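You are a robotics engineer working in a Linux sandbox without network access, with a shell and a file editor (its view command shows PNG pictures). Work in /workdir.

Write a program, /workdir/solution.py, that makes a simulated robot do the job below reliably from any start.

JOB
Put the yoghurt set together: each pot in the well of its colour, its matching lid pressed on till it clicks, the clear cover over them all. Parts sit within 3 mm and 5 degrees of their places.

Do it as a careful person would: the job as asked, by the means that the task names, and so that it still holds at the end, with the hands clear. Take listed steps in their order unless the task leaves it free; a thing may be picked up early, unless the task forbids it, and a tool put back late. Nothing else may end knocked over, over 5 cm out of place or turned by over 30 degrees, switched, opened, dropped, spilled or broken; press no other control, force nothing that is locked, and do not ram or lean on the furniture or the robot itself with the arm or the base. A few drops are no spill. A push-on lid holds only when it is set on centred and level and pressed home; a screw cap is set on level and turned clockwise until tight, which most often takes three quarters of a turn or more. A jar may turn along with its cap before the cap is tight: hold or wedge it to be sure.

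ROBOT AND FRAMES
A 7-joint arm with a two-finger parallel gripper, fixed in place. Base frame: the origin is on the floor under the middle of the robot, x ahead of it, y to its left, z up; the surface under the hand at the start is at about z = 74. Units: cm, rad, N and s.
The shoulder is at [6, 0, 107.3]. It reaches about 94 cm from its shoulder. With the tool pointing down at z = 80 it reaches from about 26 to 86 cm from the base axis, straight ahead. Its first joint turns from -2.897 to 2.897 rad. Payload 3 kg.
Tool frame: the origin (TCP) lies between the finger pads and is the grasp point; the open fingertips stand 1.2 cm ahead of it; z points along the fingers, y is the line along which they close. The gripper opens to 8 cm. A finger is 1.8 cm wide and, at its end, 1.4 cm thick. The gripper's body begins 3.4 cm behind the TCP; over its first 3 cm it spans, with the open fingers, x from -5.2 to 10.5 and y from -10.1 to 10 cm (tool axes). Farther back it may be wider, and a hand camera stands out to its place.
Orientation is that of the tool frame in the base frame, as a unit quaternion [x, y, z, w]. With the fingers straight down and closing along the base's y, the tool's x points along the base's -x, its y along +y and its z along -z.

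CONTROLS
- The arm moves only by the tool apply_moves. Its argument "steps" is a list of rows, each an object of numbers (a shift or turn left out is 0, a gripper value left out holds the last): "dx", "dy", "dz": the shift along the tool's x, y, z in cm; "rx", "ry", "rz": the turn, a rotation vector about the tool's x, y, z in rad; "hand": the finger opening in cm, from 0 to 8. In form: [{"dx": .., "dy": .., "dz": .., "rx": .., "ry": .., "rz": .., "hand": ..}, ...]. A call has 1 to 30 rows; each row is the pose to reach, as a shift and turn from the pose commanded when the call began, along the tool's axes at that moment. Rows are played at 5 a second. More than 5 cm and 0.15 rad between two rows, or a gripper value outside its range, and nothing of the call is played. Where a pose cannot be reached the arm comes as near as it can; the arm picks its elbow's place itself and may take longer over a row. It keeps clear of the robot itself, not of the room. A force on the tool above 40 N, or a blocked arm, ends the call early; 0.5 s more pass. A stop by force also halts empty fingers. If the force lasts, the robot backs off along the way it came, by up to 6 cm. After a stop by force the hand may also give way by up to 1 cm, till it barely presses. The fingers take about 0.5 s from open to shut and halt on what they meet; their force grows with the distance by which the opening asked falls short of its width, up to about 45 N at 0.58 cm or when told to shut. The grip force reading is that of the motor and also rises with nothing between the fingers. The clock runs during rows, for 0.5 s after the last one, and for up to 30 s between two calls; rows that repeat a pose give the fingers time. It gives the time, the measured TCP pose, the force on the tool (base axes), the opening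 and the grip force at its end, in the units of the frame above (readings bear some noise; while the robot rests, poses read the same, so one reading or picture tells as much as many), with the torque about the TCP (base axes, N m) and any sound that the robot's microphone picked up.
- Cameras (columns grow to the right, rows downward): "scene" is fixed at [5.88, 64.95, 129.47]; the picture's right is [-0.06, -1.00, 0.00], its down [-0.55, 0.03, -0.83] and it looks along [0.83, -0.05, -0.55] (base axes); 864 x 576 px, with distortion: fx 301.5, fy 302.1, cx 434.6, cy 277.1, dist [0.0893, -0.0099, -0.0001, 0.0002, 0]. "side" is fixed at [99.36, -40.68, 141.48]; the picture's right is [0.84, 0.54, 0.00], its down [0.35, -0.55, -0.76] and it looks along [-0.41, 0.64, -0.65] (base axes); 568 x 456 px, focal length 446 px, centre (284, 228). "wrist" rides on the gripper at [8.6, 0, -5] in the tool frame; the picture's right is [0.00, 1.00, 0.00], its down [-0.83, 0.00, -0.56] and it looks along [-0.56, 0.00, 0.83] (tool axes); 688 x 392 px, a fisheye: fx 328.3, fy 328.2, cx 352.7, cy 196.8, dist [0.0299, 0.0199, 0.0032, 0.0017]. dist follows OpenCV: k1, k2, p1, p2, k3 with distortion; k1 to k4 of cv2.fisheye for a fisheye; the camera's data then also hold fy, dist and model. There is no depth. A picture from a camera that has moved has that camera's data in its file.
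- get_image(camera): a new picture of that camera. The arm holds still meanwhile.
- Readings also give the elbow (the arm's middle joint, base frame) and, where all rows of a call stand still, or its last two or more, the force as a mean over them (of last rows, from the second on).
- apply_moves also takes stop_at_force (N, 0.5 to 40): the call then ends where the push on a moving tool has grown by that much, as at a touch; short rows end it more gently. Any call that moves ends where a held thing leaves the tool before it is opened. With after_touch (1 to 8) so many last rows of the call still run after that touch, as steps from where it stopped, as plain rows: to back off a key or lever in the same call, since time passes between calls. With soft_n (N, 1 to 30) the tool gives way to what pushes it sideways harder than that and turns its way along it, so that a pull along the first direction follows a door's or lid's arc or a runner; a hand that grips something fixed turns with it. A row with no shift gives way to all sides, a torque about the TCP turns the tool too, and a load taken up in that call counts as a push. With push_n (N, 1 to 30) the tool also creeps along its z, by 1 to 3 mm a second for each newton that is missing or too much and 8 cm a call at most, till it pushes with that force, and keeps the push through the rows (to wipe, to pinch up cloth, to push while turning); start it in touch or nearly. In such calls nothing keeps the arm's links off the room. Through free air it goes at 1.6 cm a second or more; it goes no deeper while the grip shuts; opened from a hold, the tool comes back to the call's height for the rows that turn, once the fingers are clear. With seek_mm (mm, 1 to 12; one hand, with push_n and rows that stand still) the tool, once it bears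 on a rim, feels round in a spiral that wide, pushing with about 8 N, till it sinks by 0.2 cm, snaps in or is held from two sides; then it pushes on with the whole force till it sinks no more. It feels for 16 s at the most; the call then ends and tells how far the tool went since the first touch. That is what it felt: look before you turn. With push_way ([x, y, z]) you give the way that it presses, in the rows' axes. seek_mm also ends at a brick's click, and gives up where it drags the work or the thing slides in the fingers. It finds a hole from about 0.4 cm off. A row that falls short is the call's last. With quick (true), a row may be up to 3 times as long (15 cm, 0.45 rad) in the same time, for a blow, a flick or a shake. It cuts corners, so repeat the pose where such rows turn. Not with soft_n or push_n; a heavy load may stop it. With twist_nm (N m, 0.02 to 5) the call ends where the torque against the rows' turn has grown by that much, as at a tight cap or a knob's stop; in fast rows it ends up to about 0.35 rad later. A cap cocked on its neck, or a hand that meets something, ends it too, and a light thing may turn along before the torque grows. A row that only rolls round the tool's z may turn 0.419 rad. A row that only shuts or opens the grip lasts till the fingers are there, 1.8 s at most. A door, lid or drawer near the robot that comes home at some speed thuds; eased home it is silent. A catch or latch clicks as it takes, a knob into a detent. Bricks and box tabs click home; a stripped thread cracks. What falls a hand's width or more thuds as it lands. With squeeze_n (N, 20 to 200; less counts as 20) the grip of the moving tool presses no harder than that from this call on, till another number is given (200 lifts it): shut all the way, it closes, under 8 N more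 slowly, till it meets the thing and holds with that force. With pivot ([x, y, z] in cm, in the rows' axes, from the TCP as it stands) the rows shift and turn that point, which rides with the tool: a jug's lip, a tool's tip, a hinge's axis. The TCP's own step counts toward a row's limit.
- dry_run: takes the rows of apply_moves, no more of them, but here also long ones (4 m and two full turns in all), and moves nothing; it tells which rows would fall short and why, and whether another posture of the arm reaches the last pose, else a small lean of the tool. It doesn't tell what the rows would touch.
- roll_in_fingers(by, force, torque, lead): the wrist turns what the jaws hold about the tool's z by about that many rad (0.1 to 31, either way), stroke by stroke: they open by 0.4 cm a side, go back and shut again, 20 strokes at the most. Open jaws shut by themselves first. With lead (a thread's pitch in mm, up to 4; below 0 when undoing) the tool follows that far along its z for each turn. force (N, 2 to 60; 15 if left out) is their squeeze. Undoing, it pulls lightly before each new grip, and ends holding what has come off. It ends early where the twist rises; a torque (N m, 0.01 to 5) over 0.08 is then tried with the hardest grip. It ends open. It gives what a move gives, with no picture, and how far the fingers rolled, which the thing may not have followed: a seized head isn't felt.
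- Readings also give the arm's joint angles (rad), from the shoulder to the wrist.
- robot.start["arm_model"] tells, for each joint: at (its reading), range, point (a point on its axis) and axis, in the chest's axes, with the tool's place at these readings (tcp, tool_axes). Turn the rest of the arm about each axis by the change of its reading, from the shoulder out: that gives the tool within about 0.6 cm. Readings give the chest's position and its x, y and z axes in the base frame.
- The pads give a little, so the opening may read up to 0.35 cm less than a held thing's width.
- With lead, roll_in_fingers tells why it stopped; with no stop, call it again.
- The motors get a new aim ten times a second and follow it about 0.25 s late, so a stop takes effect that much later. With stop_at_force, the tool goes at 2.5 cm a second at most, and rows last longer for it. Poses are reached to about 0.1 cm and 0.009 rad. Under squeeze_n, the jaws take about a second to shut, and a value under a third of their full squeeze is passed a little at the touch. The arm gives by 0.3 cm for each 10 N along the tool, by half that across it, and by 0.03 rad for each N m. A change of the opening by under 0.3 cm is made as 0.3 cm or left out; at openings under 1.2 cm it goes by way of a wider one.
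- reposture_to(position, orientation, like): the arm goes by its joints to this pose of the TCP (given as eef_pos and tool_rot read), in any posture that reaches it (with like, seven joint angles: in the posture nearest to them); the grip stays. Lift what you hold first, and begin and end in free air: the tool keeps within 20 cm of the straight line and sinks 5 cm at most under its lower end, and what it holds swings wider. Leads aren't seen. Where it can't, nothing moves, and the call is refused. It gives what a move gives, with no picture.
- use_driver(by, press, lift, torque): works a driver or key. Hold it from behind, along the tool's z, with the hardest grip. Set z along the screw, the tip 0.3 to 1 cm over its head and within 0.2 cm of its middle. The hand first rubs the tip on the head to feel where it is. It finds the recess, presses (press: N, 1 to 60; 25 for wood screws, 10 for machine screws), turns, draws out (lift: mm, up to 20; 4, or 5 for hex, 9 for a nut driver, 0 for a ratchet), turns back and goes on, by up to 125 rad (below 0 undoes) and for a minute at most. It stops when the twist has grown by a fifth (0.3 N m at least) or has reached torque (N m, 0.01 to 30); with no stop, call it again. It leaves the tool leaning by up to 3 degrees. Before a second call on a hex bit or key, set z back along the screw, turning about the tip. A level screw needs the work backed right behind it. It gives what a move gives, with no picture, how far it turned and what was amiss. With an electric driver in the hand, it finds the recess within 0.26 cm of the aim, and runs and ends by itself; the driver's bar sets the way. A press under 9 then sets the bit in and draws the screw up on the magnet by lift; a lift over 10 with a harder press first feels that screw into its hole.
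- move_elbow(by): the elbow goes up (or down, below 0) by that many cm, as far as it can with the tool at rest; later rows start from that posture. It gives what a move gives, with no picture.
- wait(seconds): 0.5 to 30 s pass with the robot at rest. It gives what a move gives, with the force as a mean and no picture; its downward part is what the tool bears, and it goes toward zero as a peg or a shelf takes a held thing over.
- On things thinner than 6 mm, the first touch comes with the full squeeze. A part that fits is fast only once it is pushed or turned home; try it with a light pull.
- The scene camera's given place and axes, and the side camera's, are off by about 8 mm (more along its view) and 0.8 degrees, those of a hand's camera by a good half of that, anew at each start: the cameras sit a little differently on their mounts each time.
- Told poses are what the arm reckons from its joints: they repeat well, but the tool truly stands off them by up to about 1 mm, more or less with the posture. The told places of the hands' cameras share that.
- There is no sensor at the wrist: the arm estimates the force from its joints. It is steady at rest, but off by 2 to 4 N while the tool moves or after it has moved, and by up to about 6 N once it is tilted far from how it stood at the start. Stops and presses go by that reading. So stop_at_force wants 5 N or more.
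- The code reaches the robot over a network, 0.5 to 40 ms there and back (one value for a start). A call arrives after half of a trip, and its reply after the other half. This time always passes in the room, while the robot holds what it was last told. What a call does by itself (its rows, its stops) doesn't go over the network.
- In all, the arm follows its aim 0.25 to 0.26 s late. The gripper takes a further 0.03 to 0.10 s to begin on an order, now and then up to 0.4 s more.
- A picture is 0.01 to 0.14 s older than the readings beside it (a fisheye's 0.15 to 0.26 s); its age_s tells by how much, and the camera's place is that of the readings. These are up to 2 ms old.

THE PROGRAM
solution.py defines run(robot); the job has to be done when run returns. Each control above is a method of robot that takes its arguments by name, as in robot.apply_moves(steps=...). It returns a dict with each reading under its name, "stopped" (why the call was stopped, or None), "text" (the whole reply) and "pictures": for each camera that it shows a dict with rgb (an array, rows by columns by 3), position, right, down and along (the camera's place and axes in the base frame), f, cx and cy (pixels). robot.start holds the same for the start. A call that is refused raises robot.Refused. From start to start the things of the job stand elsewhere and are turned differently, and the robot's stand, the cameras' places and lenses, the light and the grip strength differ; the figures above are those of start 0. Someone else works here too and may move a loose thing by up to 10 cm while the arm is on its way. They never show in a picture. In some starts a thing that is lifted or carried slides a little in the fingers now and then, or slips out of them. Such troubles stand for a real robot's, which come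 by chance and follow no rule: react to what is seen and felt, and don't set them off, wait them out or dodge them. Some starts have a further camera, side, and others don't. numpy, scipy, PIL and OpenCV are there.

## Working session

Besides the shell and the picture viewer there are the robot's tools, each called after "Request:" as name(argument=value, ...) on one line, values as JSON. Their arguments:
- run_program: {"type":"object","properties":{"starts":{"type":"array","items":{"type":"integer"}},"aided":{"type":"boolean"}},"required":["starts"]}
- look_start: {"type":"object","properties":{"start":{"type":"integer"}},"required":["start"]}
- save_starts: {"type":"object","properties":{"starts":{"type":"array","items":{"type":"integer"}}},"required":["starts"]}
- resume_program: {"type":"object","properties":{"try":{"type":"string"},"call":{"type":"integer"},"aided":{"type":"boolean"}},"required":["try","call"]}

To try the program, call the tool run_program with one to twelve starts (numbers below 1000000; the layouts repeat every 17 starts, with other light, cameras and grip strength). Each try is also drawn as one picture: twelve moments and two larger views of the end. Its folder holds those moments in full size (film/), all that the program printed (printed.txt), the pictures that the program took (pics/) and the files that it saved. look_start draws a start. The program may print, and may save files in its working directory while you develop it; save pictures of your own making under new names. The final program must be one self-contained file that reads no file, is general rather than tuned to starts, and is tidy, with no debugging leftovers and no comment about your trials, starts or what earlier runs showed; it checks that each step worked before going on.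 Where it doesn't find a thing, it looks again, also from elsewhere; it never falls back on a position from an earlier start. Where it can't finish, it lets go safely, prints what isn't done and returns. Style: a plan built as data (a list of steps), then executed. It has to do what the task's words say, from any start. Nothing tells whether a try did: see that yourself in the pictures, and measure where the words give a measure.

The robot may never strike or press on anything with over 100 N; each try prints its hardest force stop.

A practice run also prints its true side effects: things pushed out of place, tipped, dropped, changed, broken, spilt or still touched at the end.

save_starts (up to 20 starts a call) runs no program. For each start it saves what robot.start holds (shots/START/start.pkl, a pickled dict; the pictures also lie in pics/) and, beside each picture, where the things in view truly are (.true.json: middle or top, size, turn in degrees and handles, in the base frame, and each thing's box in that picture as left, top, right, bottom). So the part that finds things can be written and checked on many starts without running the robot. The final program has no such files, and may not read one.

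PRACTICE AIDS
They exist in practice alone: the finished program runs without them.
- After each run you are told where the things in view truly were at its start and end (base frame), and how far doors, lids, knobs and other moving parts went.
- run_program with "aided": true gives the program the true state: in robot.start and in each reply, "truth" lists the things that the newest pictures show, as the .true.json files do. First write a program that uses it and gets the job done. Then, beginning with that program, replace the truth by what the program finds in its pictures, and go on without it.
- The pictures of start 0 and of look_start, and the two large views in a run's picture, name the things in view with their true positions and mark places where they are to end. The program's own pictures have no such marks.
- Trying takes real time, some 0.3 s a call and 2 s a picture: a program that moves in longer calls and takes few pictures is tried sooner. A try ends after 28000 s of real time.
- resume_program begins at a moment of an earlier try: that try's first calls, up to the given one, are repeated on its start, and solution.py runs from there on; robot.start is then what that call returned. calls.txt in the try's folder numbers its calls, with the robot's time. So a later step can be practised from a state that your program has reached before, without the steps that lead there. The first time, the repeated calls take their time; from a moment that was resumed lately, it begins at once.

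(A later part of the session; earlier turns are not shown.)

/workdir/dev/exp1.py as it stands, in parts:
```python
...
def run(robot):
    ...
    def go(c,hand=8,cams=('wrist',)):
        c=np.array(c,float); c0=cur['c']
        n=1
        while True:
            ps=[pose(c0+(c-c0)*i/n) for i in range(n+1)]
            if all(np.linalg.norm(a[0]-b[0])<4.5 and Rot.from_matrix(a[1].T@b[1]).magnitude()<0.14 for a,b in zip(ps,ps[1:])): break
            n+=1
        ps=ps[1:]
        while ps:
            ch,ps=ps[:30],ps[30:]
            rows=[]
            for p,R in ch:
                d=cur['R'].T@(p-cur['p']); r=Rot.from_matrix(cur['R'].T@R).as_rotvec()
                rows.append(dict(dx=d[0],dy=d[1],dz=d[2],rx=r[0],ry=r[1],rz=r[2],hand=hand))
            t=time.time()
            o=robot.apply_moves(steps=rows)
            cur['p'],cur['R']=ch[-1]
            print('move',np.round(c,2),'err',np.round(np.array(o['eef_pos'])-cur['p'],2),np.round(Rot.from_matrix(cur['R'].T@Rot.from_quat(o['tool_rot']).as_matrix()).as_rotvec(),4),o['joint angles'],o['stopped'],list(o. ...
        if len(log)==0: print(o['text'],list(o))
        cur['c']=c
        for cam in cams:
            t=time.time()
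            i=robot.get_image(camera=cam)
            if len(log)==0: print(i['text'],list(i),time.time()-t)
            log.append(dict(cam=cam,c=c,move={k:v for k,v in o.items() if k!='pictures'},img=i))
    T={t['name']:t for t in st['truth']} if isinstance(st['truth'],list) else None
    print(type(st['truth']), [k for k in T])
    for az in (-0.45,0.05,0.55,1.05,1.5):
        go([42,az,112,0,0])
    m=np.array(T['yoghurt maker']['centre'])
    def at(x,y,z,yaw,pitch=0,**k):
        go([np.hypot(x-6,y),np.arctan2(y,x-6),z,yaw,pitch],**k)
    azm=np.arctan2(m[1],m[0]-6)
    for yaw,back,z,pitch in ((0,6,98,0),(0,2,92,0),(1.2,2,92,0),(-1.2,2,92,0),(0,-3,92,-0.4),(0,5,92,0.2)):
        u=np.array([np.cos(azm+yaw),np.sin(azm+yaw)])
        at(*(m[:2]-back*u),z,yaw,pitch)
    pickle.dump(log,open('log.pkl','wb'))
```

View /workdir/v/a.png

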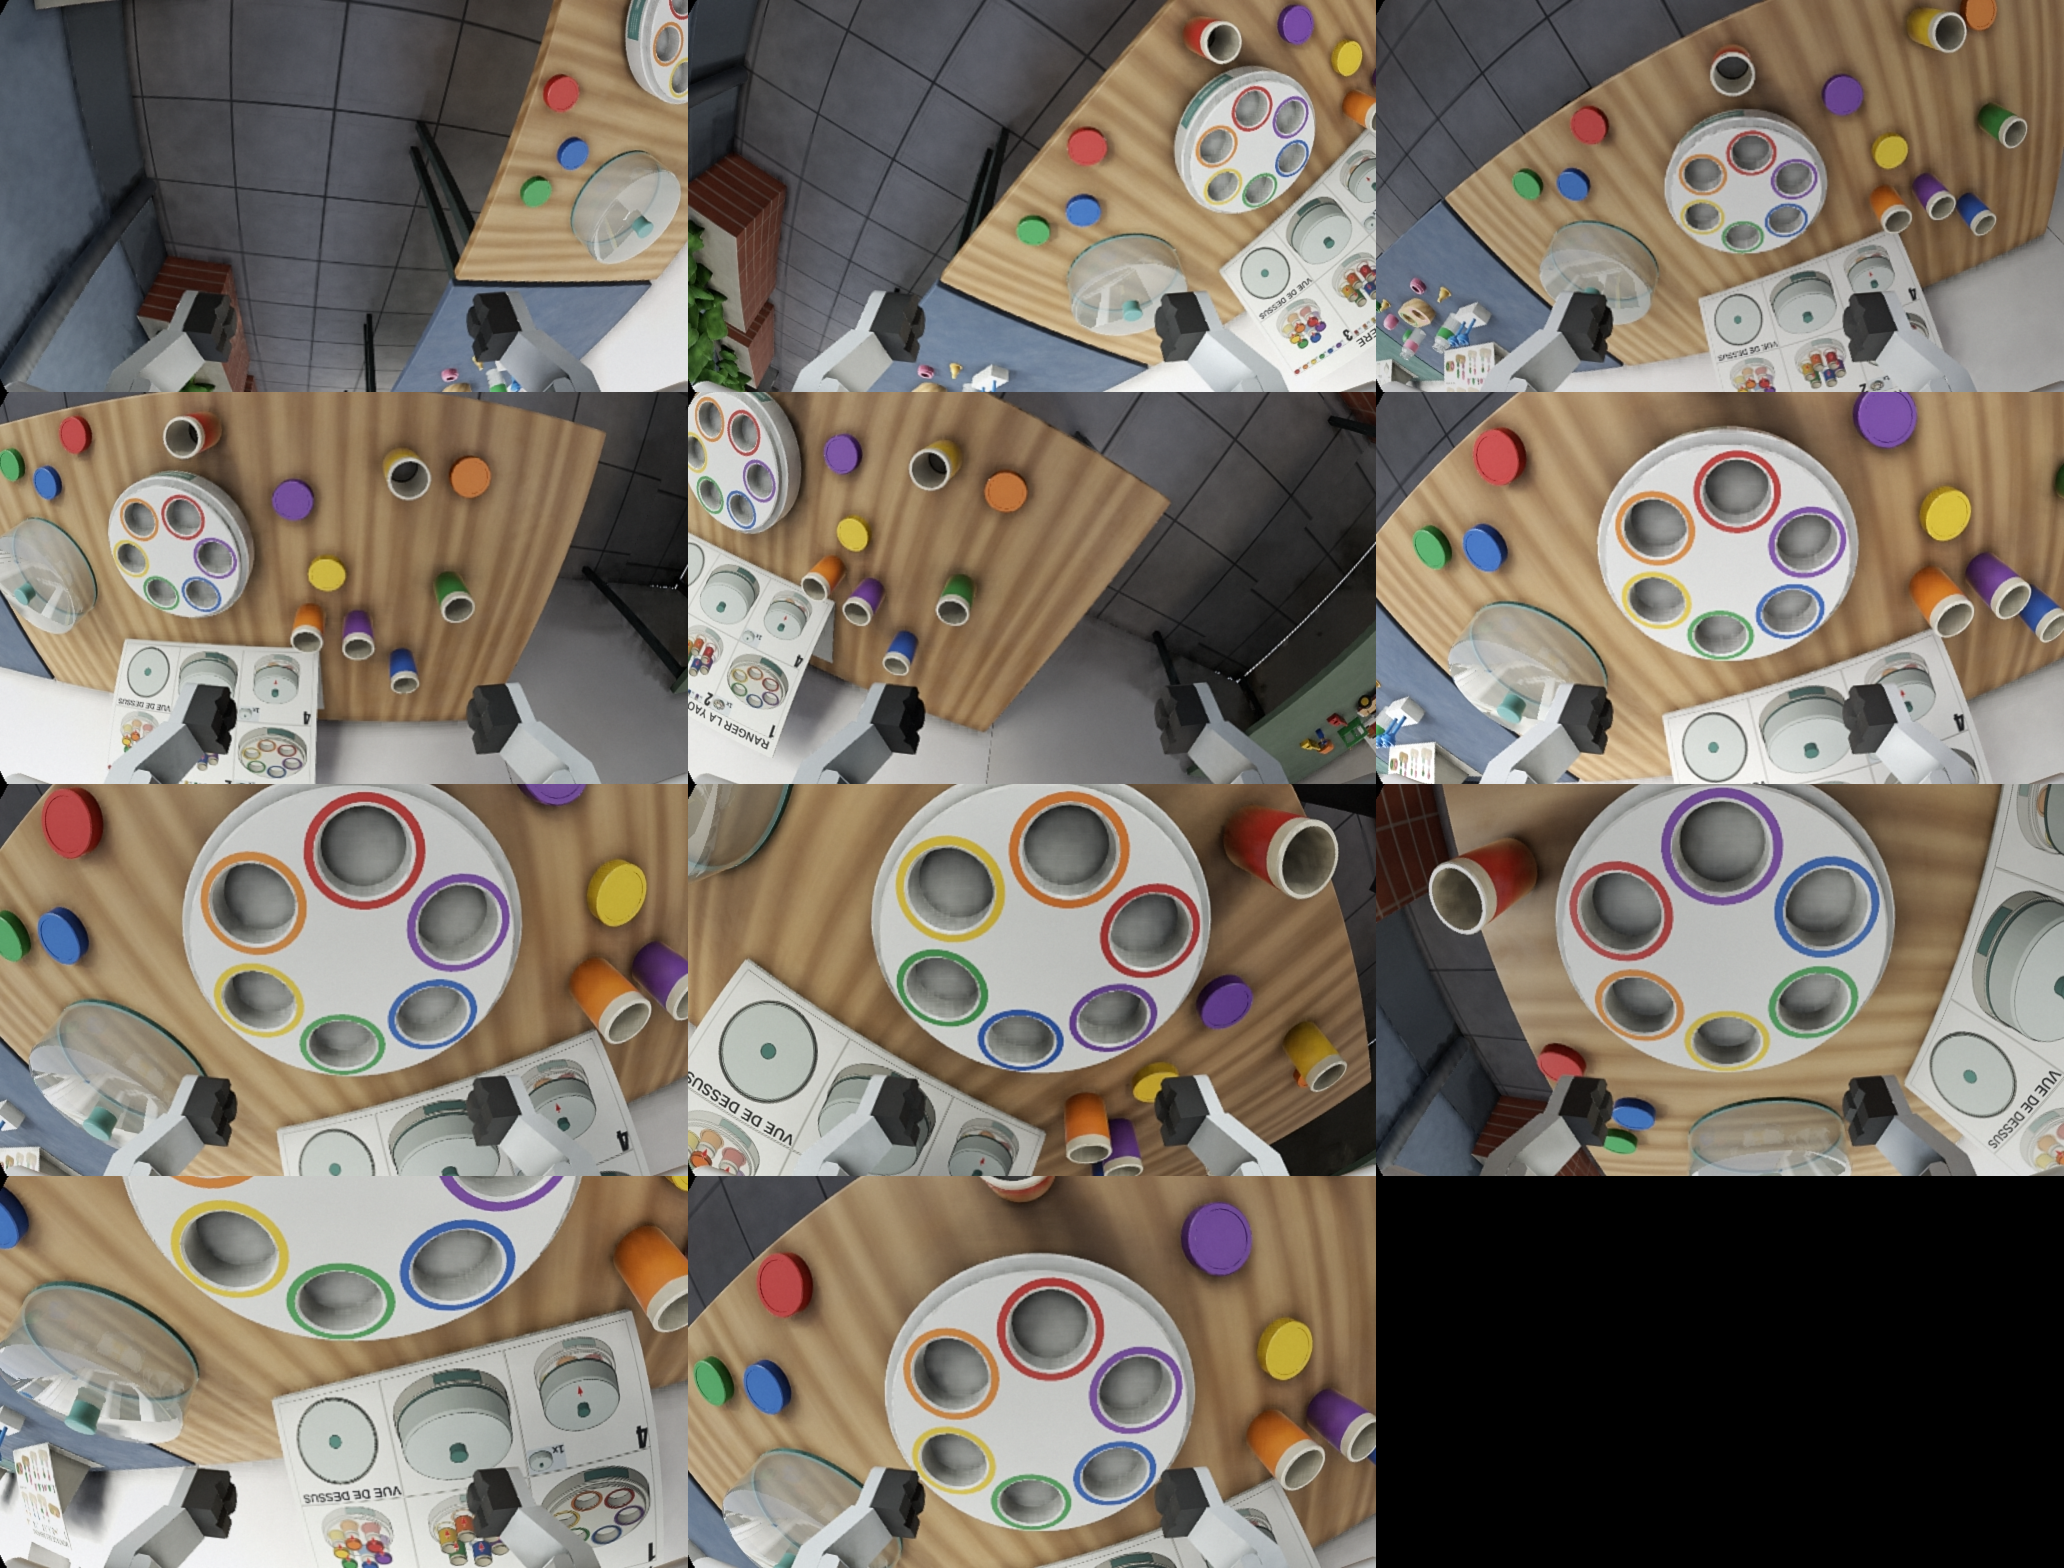

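View /workdir/runs/004_start8/film.png

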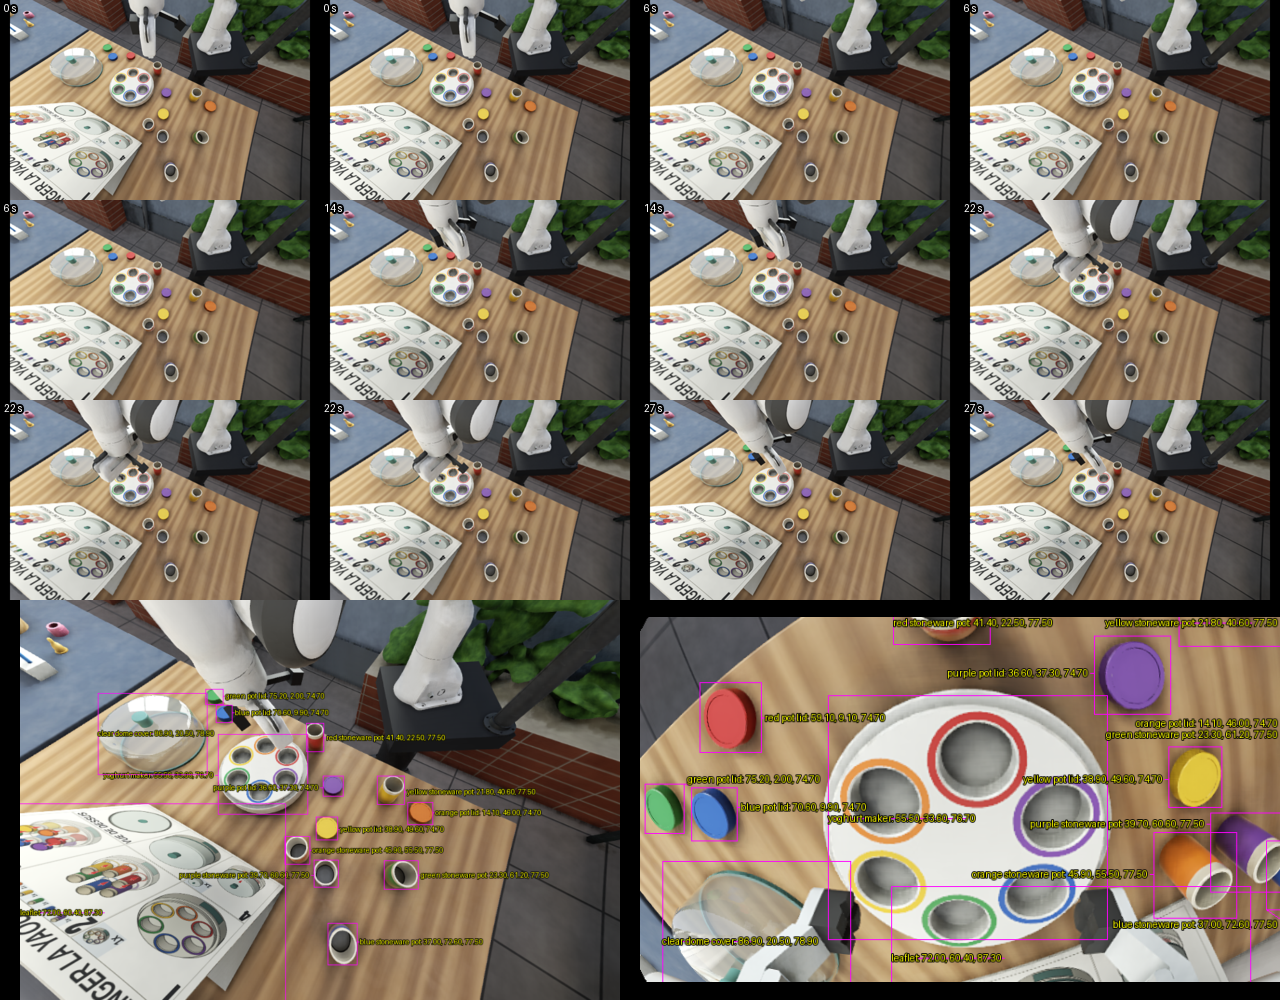

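```bash
cd /workdir; cat > dev/vis0.py <<'E'
import numpy as np, cv2, pickle
from scipy.spatial.transform import Rotation as Rot
class View:
    def __init__(s,pic):
        s.rgb=pic['rgb']; s.img=s.rgb.astype(np.float32)
        s.pos=np.array(pic['position'],float)
        s.R=Rot.from_matrix(np.array([pic['right'],pic['down'],pic['along']]).T).as_matrix()
        s.f=np.array([pic['f'],pic.get('fy',pic['f'])]); s.c=np.array([pic['cx'],pic['cy']])
        s.k=np.array(pic.get('dist',[0]*5)); s.fish=pic.get('model')=='fisheye'
        s.mount=np.zeros(6)
    def pose(s,m=None):
        m=s.mount if m is None else m
        return s.pos+s.R@m[:3], s.R@Rot.from_rotvec(m[3:6]).as_matrix()
    def project(s,P,m=None):
        p,R=s.pose(m)
        q=(P-p)@R
        r=np.maximum(np.hypot(q[...,0],q[...,1]),1e-9)
        if s.fish:
            t=np.arctan2(r,q[...,2]); t2=t*t; k=s.k
            d=t*(1+t2*(k[0]+t2*(k[1]+t2*(k[2]+t2*k[3]))))
        else:
            t=r/np.maximum(q[...,2],1e-6); t2=t*t; k=s.k
            d=t*(1+t2*(k[0]+t2*(k[1]+t2*k[4])))
        return q[...,:2]*(d/r)[...,None]*s.f+s.c
    def sample(s,uv,img=None):
        img=s.img if img is None else img
        sh=uv.shape[:-1]; uv=uv.reshape(-1,sh[-1],2).astype(np.float32)
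        return cv2.remap(img,uv[...,0],uv[...,1],cv2.INTER_CUBIC).reshape(*sh,-1)
    def flat(s,c,z,half,step):
        g=np.arange(-half,half,step); X,Y=np.meshgrid(c[0]+g,c[1]-g)
        return s.sample(s.project(np.stack([X,Y,X*0+z],-1)))
def save(n,im): cv2.imwrite(f'/workdir/v/{n}.png',np.clip(im,0,255).astype(np.uint8)[...,::-1] if im.ndim==3 else np.clip(im,0,255).astype(np.uint8))
E
python3 - <<'E'
import sys; sys.path.insert(0,'/workdir/dev')
from vis0 import *
L=pickle.load(open('/workdir/runs/004_start8/log.pkl','rb'))
V=[View(l['img']['pictures']['wrist']) for l in L]
save('a',np.hstack([V[i].flat([55.5,33.6],79.5,13,0.03) for i in (6,7)]))
for l,v in zip(L,V):
    R=Rot.from_quat(l['move']['tool_rot']).as_matrix(); p=np.array(l['move']['eef_pos'])
    print(np.round(R.T@(v.pos-p),3),np.round(Rot.from_matrix(R.T@v.R).as_rotvec(),4))
E
```

```text
[ 8.634 -0.15  -5.07 ] [-0.4675 -0.4659  1.52  ]
[ 8.657 -0.12  -5.066] [-0.4664 -0.4666  1.5198]
[ 8.645 -0.157 -5.065] [-0.4674 -0.4656  1.5199]
[ 8.656 -0.15  -5.081] [-0.4679 -0.4664  1.52  ]
[ 8.616 -0.145 -5.054] [-0.4691 -0.4669  1.5204]
[ 8.635 -0.162 -5.07 ] [-0.4695 -0.4649  1.5197]
[ 8.633 -0.143 -5.084] [-0.4701 -0.4659  1.5204]
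[ 8.648 -0.153 -5.086] [-0.4691 -0.4667  1.5185]
[ 8.654 -0.158 -5.061] [-0.4682 -0.4679  1.5187]
[ 8.626 -0.15  -5.078] [-0.4669 -0.4671  1.5198]
[ 8.626 -0.169 -5.102] [-0.4699 -0.467   1.5193]
```

View /workdir/v/a.png

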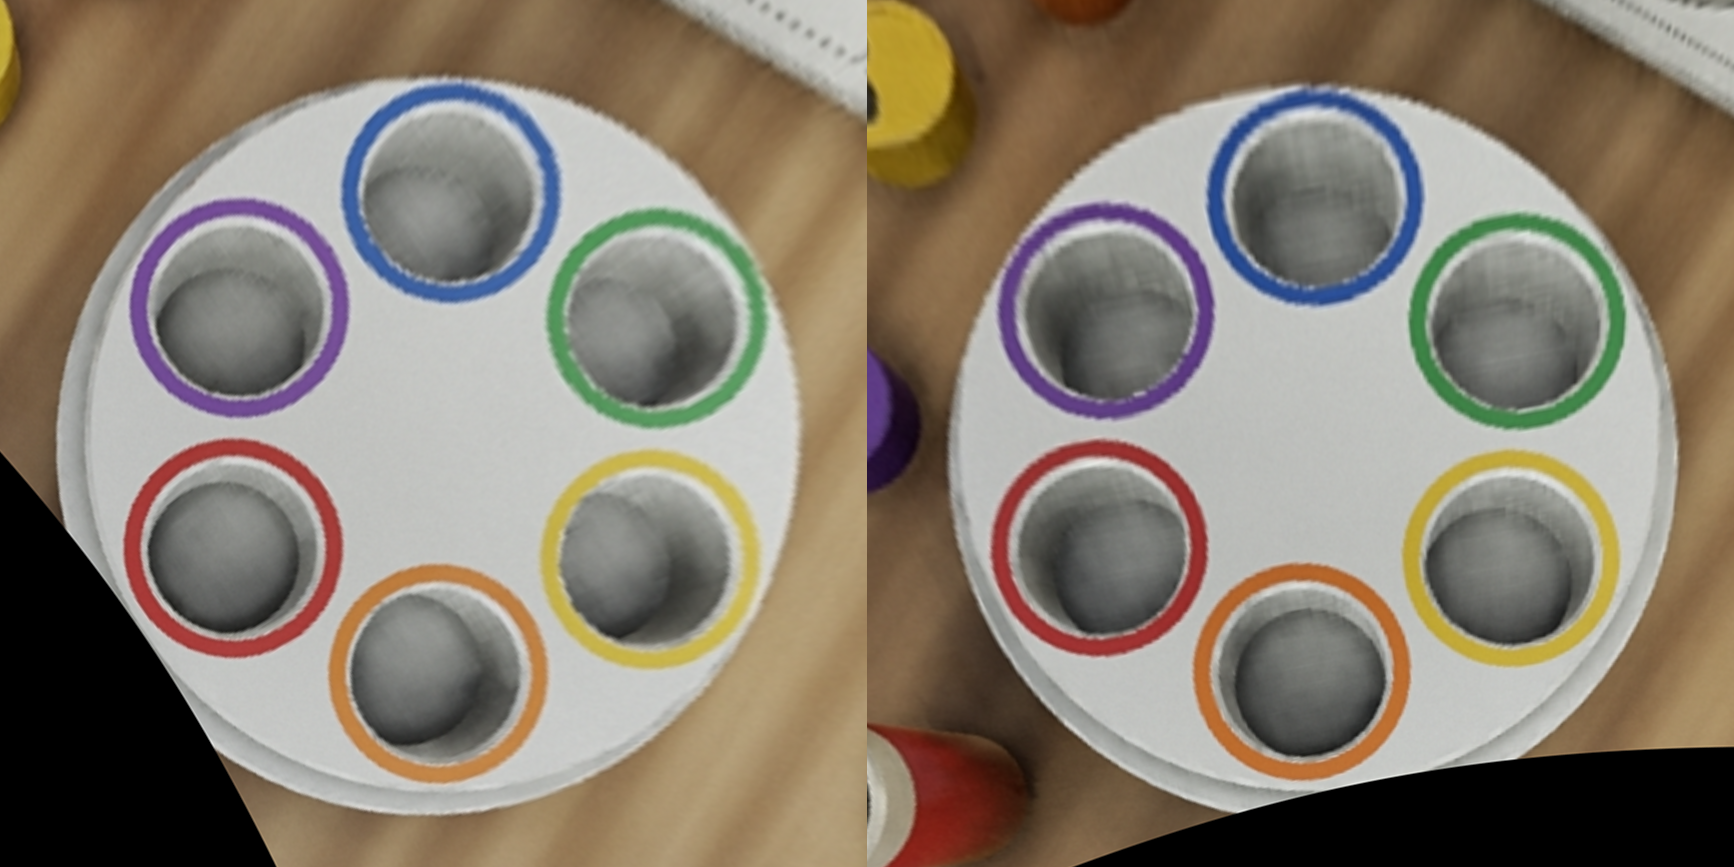

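```bash
cd /workdir; cat > dev/cal0.py <<'E'
import sys; sys.path.insert(0,'/workdir/dev')
from vis0 import *
from scipy.optimize import least_squares
np.set_printoptions(precision=3,suppress=True,linewidth=160)
A=np.arange(48)*2*np.pi/48
U=np.stack([np.cos(A),np.sin(A),0*A],-1)
def rings(x):
    a=x[3]+np.arange(6)*np.pi/3
    c=x[:3]+x[4]*np.stack([np.cos(a),np.sin(a),0*a],-1)
    return (c[:,None]+x[5]*U).reshape(-1,3),np.tile(U,(6,1))
def obs(v,x,m,w):
    P,N=rings(x)
    t=np.linspace(-w,w,41)
    uv=v.project(P[:,None]+N[:,None]*t[:,None],m)
    c=v.sample(uv)
    ch=c.max(-1)-c.min(-1)
    pk=ch.max(1,keepdims=True)
    wt=np.clip(ch-0.4*pk,0,None)
    t0=(wt*t).sum(1)/wt.sum(1).clip(1e-6)
    ok=(wt[:,0]==0)&(wt[:,-1]==0)&(pk[:,0]>30)&(uv.min((1,2))>2)&(uv[...,0].max(1)<685)&(uv[...,1].max(1)<389)
    q=v.project(P+N*t0[:,None],m)
    T=v.project(P+np.cross([0,0,1],N)*.01,m)-v.project(P,m); n=np.stack([T[:,1],-T[:,0]],-1); n/=np.linalg.norm(n,axis=1,keepdims=True)
    return q,n,ok
def fit(V,x,m,freex,freem,ws=(.9,.6,.5,.5)):
    z=np.r_[x,m]; free=np.r_[freex,freem].astype(bool)
    for w in ws:
        O=[obs(v,z[:6],z[6:],w) for v in V]
        def res(y):
            zz=z.copy(); zz[free]=y
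            P=rings(zz[:6])[0]
            return np.concatenate([((v.project(P,zz[6:])-q)*n).sum(1)[ok] for v,(q,n,ok) in zip(V,O)])
        r=least_squares(res,z[free],loss='soft_l1',f_scale=.3); z[free]=r.x
    return z[:6],z[6:],np.sqrt(np.mean(r.fun**2)),len(r.fun)
if __name__=='__main__':
    L=pickle.load(open('/workdir/runs/004_start8/log.pkl','rb'))
    V=[View(l['img']['pictures']['wrist']) for l in L]
    x=np.array([55.5,33.6,79.5,np.radians(29),7.2,3.0])
    for ids in ([5,6,7,8,9,10],[1,2,3,5,6,7,8,9,10],[6,7,8],[2,6,7,8,10]):
        x1,m,e,n=fit([V[i] for i in ids],x,np.zeros(6),[1]*6,[1]*6); print(ids,x1,m,e,n)
    x1,m,e,n=fit([V[i] for i in [1,2,3,5,6,7,8,9,10]],x,np.zeros(6),[1]*6,[1]*6)
    for i in [1,2,3,5,6,7,8,9,10]:
        print(i,fit([V[i]],x1,m,[1,1,1,1,0,0],[0]*6)[::2], fit([V[i]],x1,m,[0]*6,[1]*6)[1:3])
E
python3 dev/cal0.py
```

```text
[5, 6, 7, 8, 9, 10] [55.486 33.573 79.316  0.495  7.202  3.02 ] [ 0.212 -0.167 -0.038 -0.005  0.001  0.002] 0.7038112199616947 1404
[1, 2, 3, 5, 6, 7, 8, 9, 10] [55.483 33.572 79.664  0.497  7.112  2.983] [ 0.295  0.036 -0.049 -0.004 -0.002 -0.001] 0.6675563750468124 1988
[6, 7, 8] [ 55.347  33.849 184.944  -1.071  11.044  11.249] [ 16.661  73.095 -88.958  -0.007  -0.875   1.3  ] nan 0
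[2, 6, 7, 8, 10] [55.49  33.568 79.381  0.491  7.203  3.018] [ 0.247 -0.308 -0.07  -0.013 -0.001  0.004] 0.8344734110617396 1273
1 (array([55.426, 33.454, 79.901,  0.497,  7.112,  2.983]), np.float64(0.10292179956433983)) (array([ 0.476, -0.118,  0.109, -0.006, -0.004, -0.001]), np.float64(0.09704251611358955))
2 (array([55.252, 33.357, 79.67 ,  0.498,  7.112,  2.983]), np.float64(0.1516439671225805)) (array([ 0.36 , -0.039,  0.219, -0.011, -0.002, -0.   ]), np.float64(0.12596444751005592))
3 (array([55.267, 33.548, 79.947,  0.497,  7.112,  2.983]), np.float64(0.12828724842816652)) (array([-0.067,  0.07 ,  0.071, -0.004,  0.003,  0.001]), np.float64(0.10397593014786277))
5 (array([55.461, 33.538, 79.701,  0.498,  7.112,  2.983]), np.float64(0.14610287929293764)) (array([ 0.198, -0.004,  0.009, -0.006,  0.001,  0.001]), np.float64(0.10060988471499956))
6 (array([55.616, 33.757, 79.882,  0.498,  7.112,  2.983]), np.float64(0.23042612196098647)) (array([ 0.146, -0.129,  0.001,  0.002,  0.001,  0.001]), np.float64(0.09802477929888473))
7 (array([55.484, 33.578, 79.656,  0.498,  7.112,  2.983]), np.float64(0.1577123392588887)) (array([ 0.208,  0.028, -0.061, -0.004,  0.002,  0.001]), np.float64(0.08762470334071452))
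8 (array([55.508, 33.544, 79.62 ,  0.49 ,  7.112,  2.983]), np.float64(0.2129475633329927)) (array([ 0.106, -0.029, -0.105, -0.007,  0.007, -0.005]), np.float64(0.10040212460884405))
9 (array([55.5  , 33.56 , 79.646,  0.5  ,  7.112,  2.983]), np.float64(0.17001566799468784)) (array([ 0.242, -0.003, -0.08 , -0.007, -0.001,  0.002]), np.float64(0.09675613121382934))
10 (array([55.464, 33.576, 79.664,  0.499,  7.112,  2.983]), np.float64(0.14858115978045536)) (array([ 0.205,  0.033, -0.04 , -0.005,  0.001,  0.001]), np.float64(0.0886275008656405))
numpy/_core/fromnumeric.py:3860: RuntimeWarning: Mean of empty slice.
  return _methods._mean(a, axis=axis, dtype=dtype,
numpy/_core/_methods.py:144: RuntimeWarning: invalid value encountered in scalar divide
  ret = ret.dtype.type(ret / rcount)
```

```bash
cd /workdir; python3 - <<'E'
s=open('dev/exp1.py').read()
s=s.replace("""        for cam in cams:
            t=time.time()
""","""        for j,cam in enumerate(('wrist',)*3):
            t=time.time()
            if j: 
                o=robot.wait(seconds=0.5*j); print('   wait',np.round(np.array(o['eef_pos'])-cur['p'],2),np.round(Rot.from_matrix(cur['R'].T@Rot.from_quat(o['tool_rot']).as_matrix()).as_rotvec(),4))
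""").replace("(-0.45,0.05,0.55,1.05,1.5)","(0.05,0.55,1.05)").replace("(0,-3,92,-0.4),(0,5,92,0.2))","(0,10,92,0.45),(0,-3,92,-0.2),(2.4,2,92,0),(3.1,2,92,0),(0,2,92,0))")
open('solution.py','w').write(s)
E
```

```text
(no output)
```

Request:
run_program(starts=[8], aided=true)

```text
start 8: the program ran to its end; ended at 63 s after 72 calls; force stops 0; side effects: none; picture: runs/005_start8/film.png
truly, at the start (base frame, cm): yoghurt maker middle [55.5, 33.6, 76.7], turned -31.0 degrees; red stoneware pot middle [41.4, 22.5, 77.5], turned 157.0 degrees; orange stoneware pot middle [45.9, 55.5, 77.5], turned 138.0 degrees; yellow stoneware pot middle [21.8, 40.6, 77.5], turned -85.0 degrees; green stoneware pot middle [23.3, 61.2, 77.5], turned 76.0 degrees; blue stoneware pot middle [37.0, 72.6, 77.5], turned -135.0 degrees; purple stoneware pot middle [39.7, 60.6, 77.5], turned -27.0 degrees; clear dome cover middle [86.9, 20.5, 78.9], turned -32.0 degrees; red pot lid middle [59.1, 9.1, 74.7], turned 179.0 degrees; orange pot lid middle [14.1, 46.0, 74.7], turned -56.0 degrees; yellow pot lid middle [38.9, 49.6, 74.7], turned -31.0 degrees; green pot lid middle [75.2, 2.0, 74.7], turned -156.0 degrees; blue pot lid middle [70.6, 9.9, 74.7], turned -33.0 degrees; purple pot lid middle [36.6, 37.3, 74.7], turned 80.0 degrees; leaflet middle [72.0, 60.4, 87.3], turned -31.0 degrees
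truly, at the end (base frame, cm): yoghurt maker middle [55.5, 33.6, 76.7], turned -31.0 degrees; red stoneware pot middle [41.4, 22.5, 77.5], turned 157.0 degrees; orange stoneware pot middle [45.9, 55.5, 77.5], turned 138.0 degrees; yellow stoneware pot middle [21.8, 40.6, 77.5], turned -85.0 degrees; green stoneware pot middle [23.3, 61.2, 77.5], turned 76.0 degrees; blue stoneware pot middle [37.0, 72.6, 77.5], turned -135.0 degrees; purple stoneware pot middle [39.7, 60.6, 77.5], turned -27.0 degrees; clear dome cover middle [86.9, 20.5, 78.9], turned -32.0 degrees; red pot lid middle [59.1, 9.1, 74.7], turned 179.0 degrees; orange pot lid middle [14.1, 46.0, 74.7], turned -56.0 degrees; yellow pot lid middle [38.9, 49.6, 74.7], turned -31.0 degrees; green pot lid middle [75.2, 2.0, 74.7], turned -156.0 degrees; blue pot lid middle [70.6, 9.9, 74.7], turned -33.0 degrees; purple pot lid middle [36.6, 37.3, 74.7], turned 80.0 degrees; leaflet middle [72.0, 60.4, 87.3], turned -31.0 degrees
 [ 0.0037 -0.0025 -0.0017]
move [53.83  0.6  98.    0.    0.  ] err [ 0.13 -0.07 -0.01] [0.     0.     0.0016] [0.672, 0.087, -0.079, 2.213, 0.009, 0.843, -0.007] None [] 1.1 16.6 [-0.8, -0.3, -0.5]
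   wait [0.07 0.02 0.03] [0.     0.     0.0016]
   wait [0.07 0.02 0.02] [0.     0.     0.0016]
move [57.83  0.6  92.    0.    0.  ] err [0. 0. 0.] [0.     0.     0.0016] [0.709, 0.29, -0.115, 2.107, 0.049, 0.747, -0.031] None [] 0.9 20.8 [1.1, 1.4, -1.4]
   wait [ 0.    0.   -0.01] [0.     0.     0.0016]
   wait [ 0.    0.   -0.01] [0.     0.     0.0016]
move [59.13  0.56 92.    1.2   0.  ] err [-0.07  0.01  0.05] [-0.001  -0.0044 -0.0014] [0.513, 0.319, 0.052, 2.058, -0.017, 0.764, -1.19] None [] 1.4 25.8 [1.0, 0.4, -1.5]
   wait [-0.06  0.01  0.08] [-0.0023 -0.0059 -0.0001]
   wait [-0.06  0.01  0.07] [-0.0023 -0.0059 -0.0001]
move [59.13  0.63 92.   -1.2   0.  ] err [-0.05  0.04  0.03] [-0.0038  0.0011  0.0018] [0.878, 0.33, -0.257, 2.056, 0.124, 0.768, 1.119] None [] 2.2 32.3 [0.4, -0.4, 0.6]
   wait [-0.01  0.01  0.05] [-0.0038  0.0011 -0.0026]
   wait [-0.01  0.01  0.05] [-0.0038  0.0011 -0.0026]
move [49.83  0.6  92.    0.    0.45] err [ 0.02 -0.02  0.08] [ 0.0008  0.0019 -0.0015] [0.691, 0.307, -0.099, 2.023, 0.026, 1.265, -0.024] None [] 1.4 37.3 [0.4, 0.0, 2.0]
   wait [ 0.03 -0.    0.08] [ 0.0027  0.0025 -0.0011]
   wait [ 0.04 -0.    0.09] [ 0.0027  0.0025 -0.0011]
move [62.83  0.6  92.    0.   -0.2 ] err [-0.01  0.04  0.02] [-0.0002  0.0029  0.0005] [0.716, 0.356, -0.119, 2.07, 0.079, 0.522, -0.052] None [] 1.0 41.5 [0.7, 0.2, -1.6]
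   wait [-0.06  0.05  0.06] [ 0.0002  0.001  -0.0014]
   wait [-0.06  0.05  0.06] [ 0.0002  0.001  -0.0014]
move [61.32  0.57 92.    2.4   0.  ] err [ 0.   -0.   -0.03] [ 0.0023  0.0038 -0.0012] [0.33, 0.387, 0.258, 1.97, -0.136, 0.796, -2.313] None [] 2.2 48.2 [1.3, 1.0, -0.2]
   wait [-0.02  0.01  0.01] [0.0023 0.0038 0.003 ]
   wait [-0.02  0.01  0.  ] [0.0023 0.0038 0.003 ]
move [61.82  0.6  92.    3.1   0.  ] err [-0.06 -0.    0.05] [0.0003 0.0063 0.0004] [0.232, 0.415, 0.386, 1.95, -0.209, 0.81, -2.962] None [] 0.9 52.5 [0.0, -0.6, -0.1]
   wait [-0.07  0.02  0.06] [0.0008 0.0044 0.0023]
   wait [-0.07  0.02  0.06] [0.0008 0.0044 0.0023]
move [57.83  0.6  92.    0.    0.  ] err [-0.09  0.02  0.04] [-0.0013 -0.0025  0.0016] [0.66, 0.284, -0.063, 2.112, 0.028, 0.742, -0.017] None [] 2.7 60.2 [1.5, 1.9, -1.4]
   wait [-0.03  0.05  0.06] [-0.0013 -0.0025 -0.0023]
   wait [-0.03  0.05  0.06] [-0.0013 -0.0025 -0.0023]
```

```bash
cd /workdir; cat > dev/t.py <<'E'
from cal0 import *
L=pickle.load(open('/workdir/runs/005_start8/log.pkl','rb'))
VV=[View(l['img']['pictures']['wrist']) for l in L]
x=np.array([55.5,33.6,79.5,np.radians(28.5),7.2,3.0])
for j in range(3):
    V=VV[j::3]
    x1,m,e,n=fit(V,x,np.zeros(6),[1]*6,[1]*6); print(j,x1,m,e,n)
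    for v in V:
        print('   ',fit([v],x1,m,[1,1,1,1,0,0],[0]*6)[::2])
V=VV[1::3]
for ids in ([4,5,6],[1,4,5,6],[0,1,2,4,5,6],[0,1,2,4,5,6,7],[4,5,9,6]):
    x[4:]=7.15,3.0
    print(ids,fit([V[i] for i in ids],x,np.zeros(6),[1,1,0,1,0,0],[1]*6))
E
python3 dev/t.py
```

```text
0 [55.486 33.598 79.349  0.497  7.192  3.017] [ 0.19  -0.093 -0.039 -0.004  0.002  0.001] 0.4576220772421375 3063
    (array([55.456, 33.593, 79.327,  0.497,  7.192,  3.017]), np.float64(0.11181726261876064))
    (array([55.548, 33.675, 79.444,  0.494,  7.192,  3.017]), np.float64(0.13872665472726287))
    (array([55.533, 33.619, 79.293,  0.497,  7.192,  3.017]), np.float64(0.10575468782130718))
    (array([55.483, 33.604, 79.293,  0.497,  7.192,  3.017]), np.float64(0.09843200019283833))
    (array([55.487, 33.601, 79.347,  0.498,  7.192,  3.017]), np.float64(0.11915035657399477))
    (array([55.516, 33.574, 79.372,  0.494,  7.192,  3.017]), np.float64(0.0861806488760268))
    (array([55.451, 33.642, 79.371,  0.496,  7.192,  3.017]), np.float64(0.1208755823842447))
    (array([55.508, 33.51 , 79.43 ,  0.502,  7.192,  3.017]), np.float64(0.2760499585493438))
    (array([55.493, 33.618, 79.325,  0.498,  7.192,  3.017]), np.float64(0.1174623721090038))
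    (array([55.488, 33.585, 79.324,  0.501,  7.192,  3.017]), np.float64(0.11578323432773638))
    (array([55.442, 33.57 , 79.364,  0.495,  7.192,  3.017]), np.float64(0.11749757031266361))
    (array([55.518, 33.605, 79.385,  0.493,  7.192,  3.017]), np.float64(0.10496058057778332))
1 [55.483 33.601 79.44   0.496  7.205  3.021] [ 0.199 -0.113 -0.142 -0.006  0.002  0.002] 0.21496585673087082 3150
    (array([55.484, 33.63 , 79.4  ,  0.497,  7.205,  3.021]), np.float64(0.10498090581442211))
    (array([55.512, 33.604, 79.378,  0.496,  7.205,  3.021]), np.float64(0.1325681249394619))
    (array([55.562, 33.621, 79.329,  0.495,  7.205,  3.021]), np.float64(0.10008118784852384))
    (array([55.499, 33.606, 79.453,  0.496,  7.205,  3.021]), np.float64(0.09905241022897379))
    (array([55.476, 33.58 , 79.405,  0.496,  7.205,  3.021]), np.float64(0.10350007633103621))
    (array([55.477, 33.61 , 79.461,  0.496,  7.205,  3.021]), np.float64(0.11171861223160089))
    (array([55.483, 33.604, 79.425,  0.496,  7.205,  3.021]), np.float64(0.10844141044534761))
    (array([55.488, 33.591, 79.476,  0.496,  7.205,  3.021]), np.float64(0.29281408655585267))
    (array([55.5  , 33.611, 79.438,  0.496,  7.205,  3.021]), np.float64(0.10906948922451622))
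    (array([55.492, 33.59 , 79.459,  0.497,  7.205,  3.021]), np.float64(0.10584032190636086))
    (array([55.49 , 33.605, 79.448,  0.496,  7.205,  3.021]), np.float64(0.10877732434249034))
    (array([55.481, 33.606, 79.423,  0.496,  7.205,  3.021]), np.float64(0.10205516076282352))
2 [55.482 33.602 79.471  0.497  7.202  3.02 ] [ 0.2   -0.096 -0.159 -0.006  0.002  0.001] 0.22734178011370565 3151
    (array([55.479, 33.623, 79.443,  0.497,  7.202,  3.02 ]), np.float64(0.10322096976924638))
    (array([55.505, 33.603, 79.419,  0.496,  7.202,  3.02 ]), np.float64(0.12921464061411383))
    (array([55.556, 33.619, 79.369,  0.496,  7.202,  3.02 ]), np.float64(0.10553415017975748))
    (array([55.497, 33.608, 79.489,  0.497,  7.202,  3.02 ]), np.float64(0.09536725637805002))
    (array([55.476, 33.581, 79.436,  0.497,  7.202,  3.02 ]), np.float64(0.10498467511167842))
    (array([55.477, 33.612, 79.496,  0.497,  7.202,  3.02 ]), np.float64(0.10947018348822875))
    (array([55.484, 33.605, 79.447,  0.496,  7.202,  3.02 ]), np.float64(0.10656118949790372))
    (array([55.491, 33.6  , 79.499,  0.497,  7.202,  3.02 ]), np.float64(0.2883225418208794))
    (array([55.498, 33.618, 79.478,  0.496,  7.202,  3.02 ]), np.float64(0.11084843806429122))
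    (array([55.491, 33.59 , 79.484,  0.497,  7.202,  3.02 ]), np.float64(0.11030012576440291))
    (array([55.489, 33.606, 79.482,  0.497,  7.202,  3.02 ]), np.float64(0.10678826390572564))
    (array([55.481, 33.598, 79.452,  0.496,  7.202,  3.02 ]), np.float64(0.10161864286932608))
[4, 5, 6] (array([55.465, 33.607, 79.5  ,  0.421,  7.15 ,  3.   ]), array([ 1.018, -0.054, -0.022, -0.006, -0.041,  0.063]), np.float64(0.24583145640685375), 834)
[1, 4, 5, 6] (array([55.472, 33.606, 79.5  ,  0.498,  7.15 ,  3.   ]), array([ 0.188, -0.098, -0.042, -0.007,  0.003,  0.   ]), np.float64(0.24230328370807702), 1114)
[0, 1, 2, 4, 5, 6] (array([55.469, 33.601, 79.5  ,  0.496,  7.15 ,  3.   ]), array([ 0.2  , -0.076, -0.08 , -0.006,  0.002,  0.002]), np.float64(0.31139317954106355), 1663)
[0, 1, 2, 4, 5, 6, 7] (array([55.466, 33.598, 79.5  ,  0.496,  7.15 ,  3.   ]), array([ 0.204, -0.071, -0.084, -0.006,  0.002,  0.002]), np.float64(0.32019881480529827), 1847)
[4, 5, 9, 6] (array([55.47 , 33.601, 79.5  ,  0.438,  7.15 ,  3.   ]), array([ 0.832, -0.049, -0.021, -0.005, -0.031,  0.05 ]), np.float64(0.23845560301851684), 1115)
```

```bash
cd /workdir; cat > dev/base.py <<'E'
import numpy as np, pickle, time
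from scipy.spatial.transform import Rotation as Rot
np.set_printoptions(precision=3,suppress=True,linewidth=200)
DOWN=np.diag([-1.,1,-1])
def orient(yaw,pitch=0.):
    return Rot.from_euler('z',yaw).as_matrix()@DOWN@Rot.from_euler('y',pitch).as_matrix()
class A:
    def __init__(s,robot):
        s.r=robot; s.o=robot.start; s.sync(); s.hand=8; s.log=[]
    def sync(s):
        s.p=np.array(s.o['eef_pos']); s.R=Rot.from_quat(s.o['tool_rot']).as_matrix()
        az=np.arctan2(s.p[1],s.p[0]-6); yaw=np.arctan2(-s.R[0,1],s.R[1,1])
        rel=(yaw-az+s.o['joint angles'][6]+np.pi)%(2*np.pi)-np.pi-s.o['joint angles'][6]
        pitch=np.arctan2(s.R[2,0],-s.R[2,2])
        s.c=np.array([np.hypot(s.p[0]-6,s.p[1]),az,s.p[2],rel,pitch])
    def pose(s,c):
        return np.array([6+c[0]*np.cos(c[1]),c[0]*np.sin(c[1]),c[2]]),orient(c[1]+c[3],c[4])
    def at(s,x,y,z,rel=0,pitch=0,**k):
        return s.go([np.hypot(x-6,y),np.arctan2(y,x-6),z,rel,pitch],**k)
    def z(s,z,**k):
        c=s.c.copy(); c[2]=z; return s.go(c,**k)
    def go(s,c,hand=None,step=4.5,settle=2,**kw):
        if hand is not None: s.hand=hand
        c=np.array(c,float); c0=s.c; n=1
        while True:
            ps=[s.pose(c0+(c-c0)*i/n) for i in range(n+1)]
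            if all(np.linalg.norm(a[0]-b[0])<step and Rot.from_matrix(a[1].T@b[1]).magnitude()<0.14 for a,b in zip(ps,ps[1:])): break
            n+=1
        ps=ps[1:]+[ps[-1]]*settle
        while ps:
            ch,ps=ps[:30],ps[30:]
            rows=[]
            for p,R in ch:
                d=s.R.T@(p-s.p); r=Rot.from_matrix(s.R.T@R).as_rotvec()
                rows.append(dict(dx=d[0],dy=d[1],dz=d[2],rx=r[0],ry=r[1],rz=r[2],hand=s.hand))
            o=s.o=s.r.apply_moves(steps=rows,**kw)
            s.p,s.R=ch[-1]
            extra={k:v for k,v in o.items() if k not in ('stopped','text','clock','eef_pos','tool_rot','force','wrist_torque','grip_width','grip_force','joint angles','elbow',"joints allow a turn about the tool's z of",'chest position','chest axes','truth','pictures')}
            print('t%.1f'%o['clock'],np.round(c,2),kw,'pos',o['eef_pos'],'err',np.round(np.array(o['eef_pos'])-s.p,2),np.round(Rot.from_matrix(s.R.T@Rot.from_quat(o['tool_rot']).as_matrix()).as_rotvec(),3),'F',o['force'],'g',o['grip_width'],o['grip_force'],o['joint angles'],o['stopped'],extra)
            if o['stopped']:
                print('    TEXT',o['text'].split('clock')[0]); s.sync(); return o
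        s.c=c
        return o
    def pic(s,tag,cam='wrist'):
        i=s.r.get_image(camera=cam)
        s.log.append(dict(tag=tag,cam=cam,c=s.c.copy(),move={k:v for k,v in s.o.items() if k!='pictures'},img=i))
        pickle.dump(s.log,open('log.pkl','wb'))
        return {t['name']:t for t in i.get('truth',[])}
E
cat dev/base.py > solution.py; cat >> solution.py <<'E'
def run(robot):
    a=A(robot)
    T={t['name']:t for t in robot.start['truth']}
    m=np.array([55.49,33.60]); 
    def well(k): 
        an=0.4965+np.pi+k*np.pi/3; return m+7.2*np.array([np.cos(an),np.sin(an)]),an
    for k,col in enumerate(['red','orange']):
        p=T[col+' stoneware pot']['centre']
        a.at(p[0],p[1],100); a.z(88); a.pic('hover pot'); a.z(83); a.pic('hover pot2'); a.z(80); a.pic('around pot')
        a.z(80,hand=0,settle=0); a.pic('gripped'); a.z(92); a.pic('lifted'); 
        w,an=well(k); az=np.arctan2(w[1],w[0]-6)
        rel=(an+np.pi/2-az+np.pi/2)%np.pi-np.pi/2
        a.at(*w,92,rel); a.pic('over well'); a.z(86.3); a.pic('over well2'); a.pic('s','side')
        a.z(79,stop_at_force=10,step=.5); t=a.pic('in well'); print(t.get(col+' stoneware pot'))
        a.z(a.c[2],hand=6.5,settle=0); a.z(92); t=a.pic('placed'); print(t.get(col+' stoneware pot'))
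        a.z(98,hand=8)
    for k,col in enumerate(['red','orange']):
        p=T[col+' pot lid']['centre']
        a.at(p[0],p[1],98); a.z(85); a.pic('hover lid'); a.z(80); a.pic('hover lid2'); a.z(75.5); a.pic('around lid')
        a.z(75.5,hand=0,settle=0); a.pic('gripped'); a.z(92); a.pic('lifted'); 
        w,an=well(k); az=np.arctan2(w[1],w[0]-6)
        rel=(an+np.pi/2-az+np.pi/2)%np.pi-np.pi/2
        a.at(*w,92,rel); a.pic('over well'); a.z(87); a.pic('over well2'); a.pic('s','side')
        a.z(80,stop_at_force=8,step=.3); t=a.pic('on pot'); print(t.get(col+' pot lid'))
        a.z(a.c[2]-2,stop_at_force=25,step=.2); t=a.pic('pressed'); print(t.get(col+' pot lid')); print(a.o['text'])
        a.z(a.c[2],hand=6.5,settle=0); a.z(92); t=a.pic('placed'); print(t.get(col+' pot lid'))
        a.z(98,hand=8)
E
```

```text
(no output)
```

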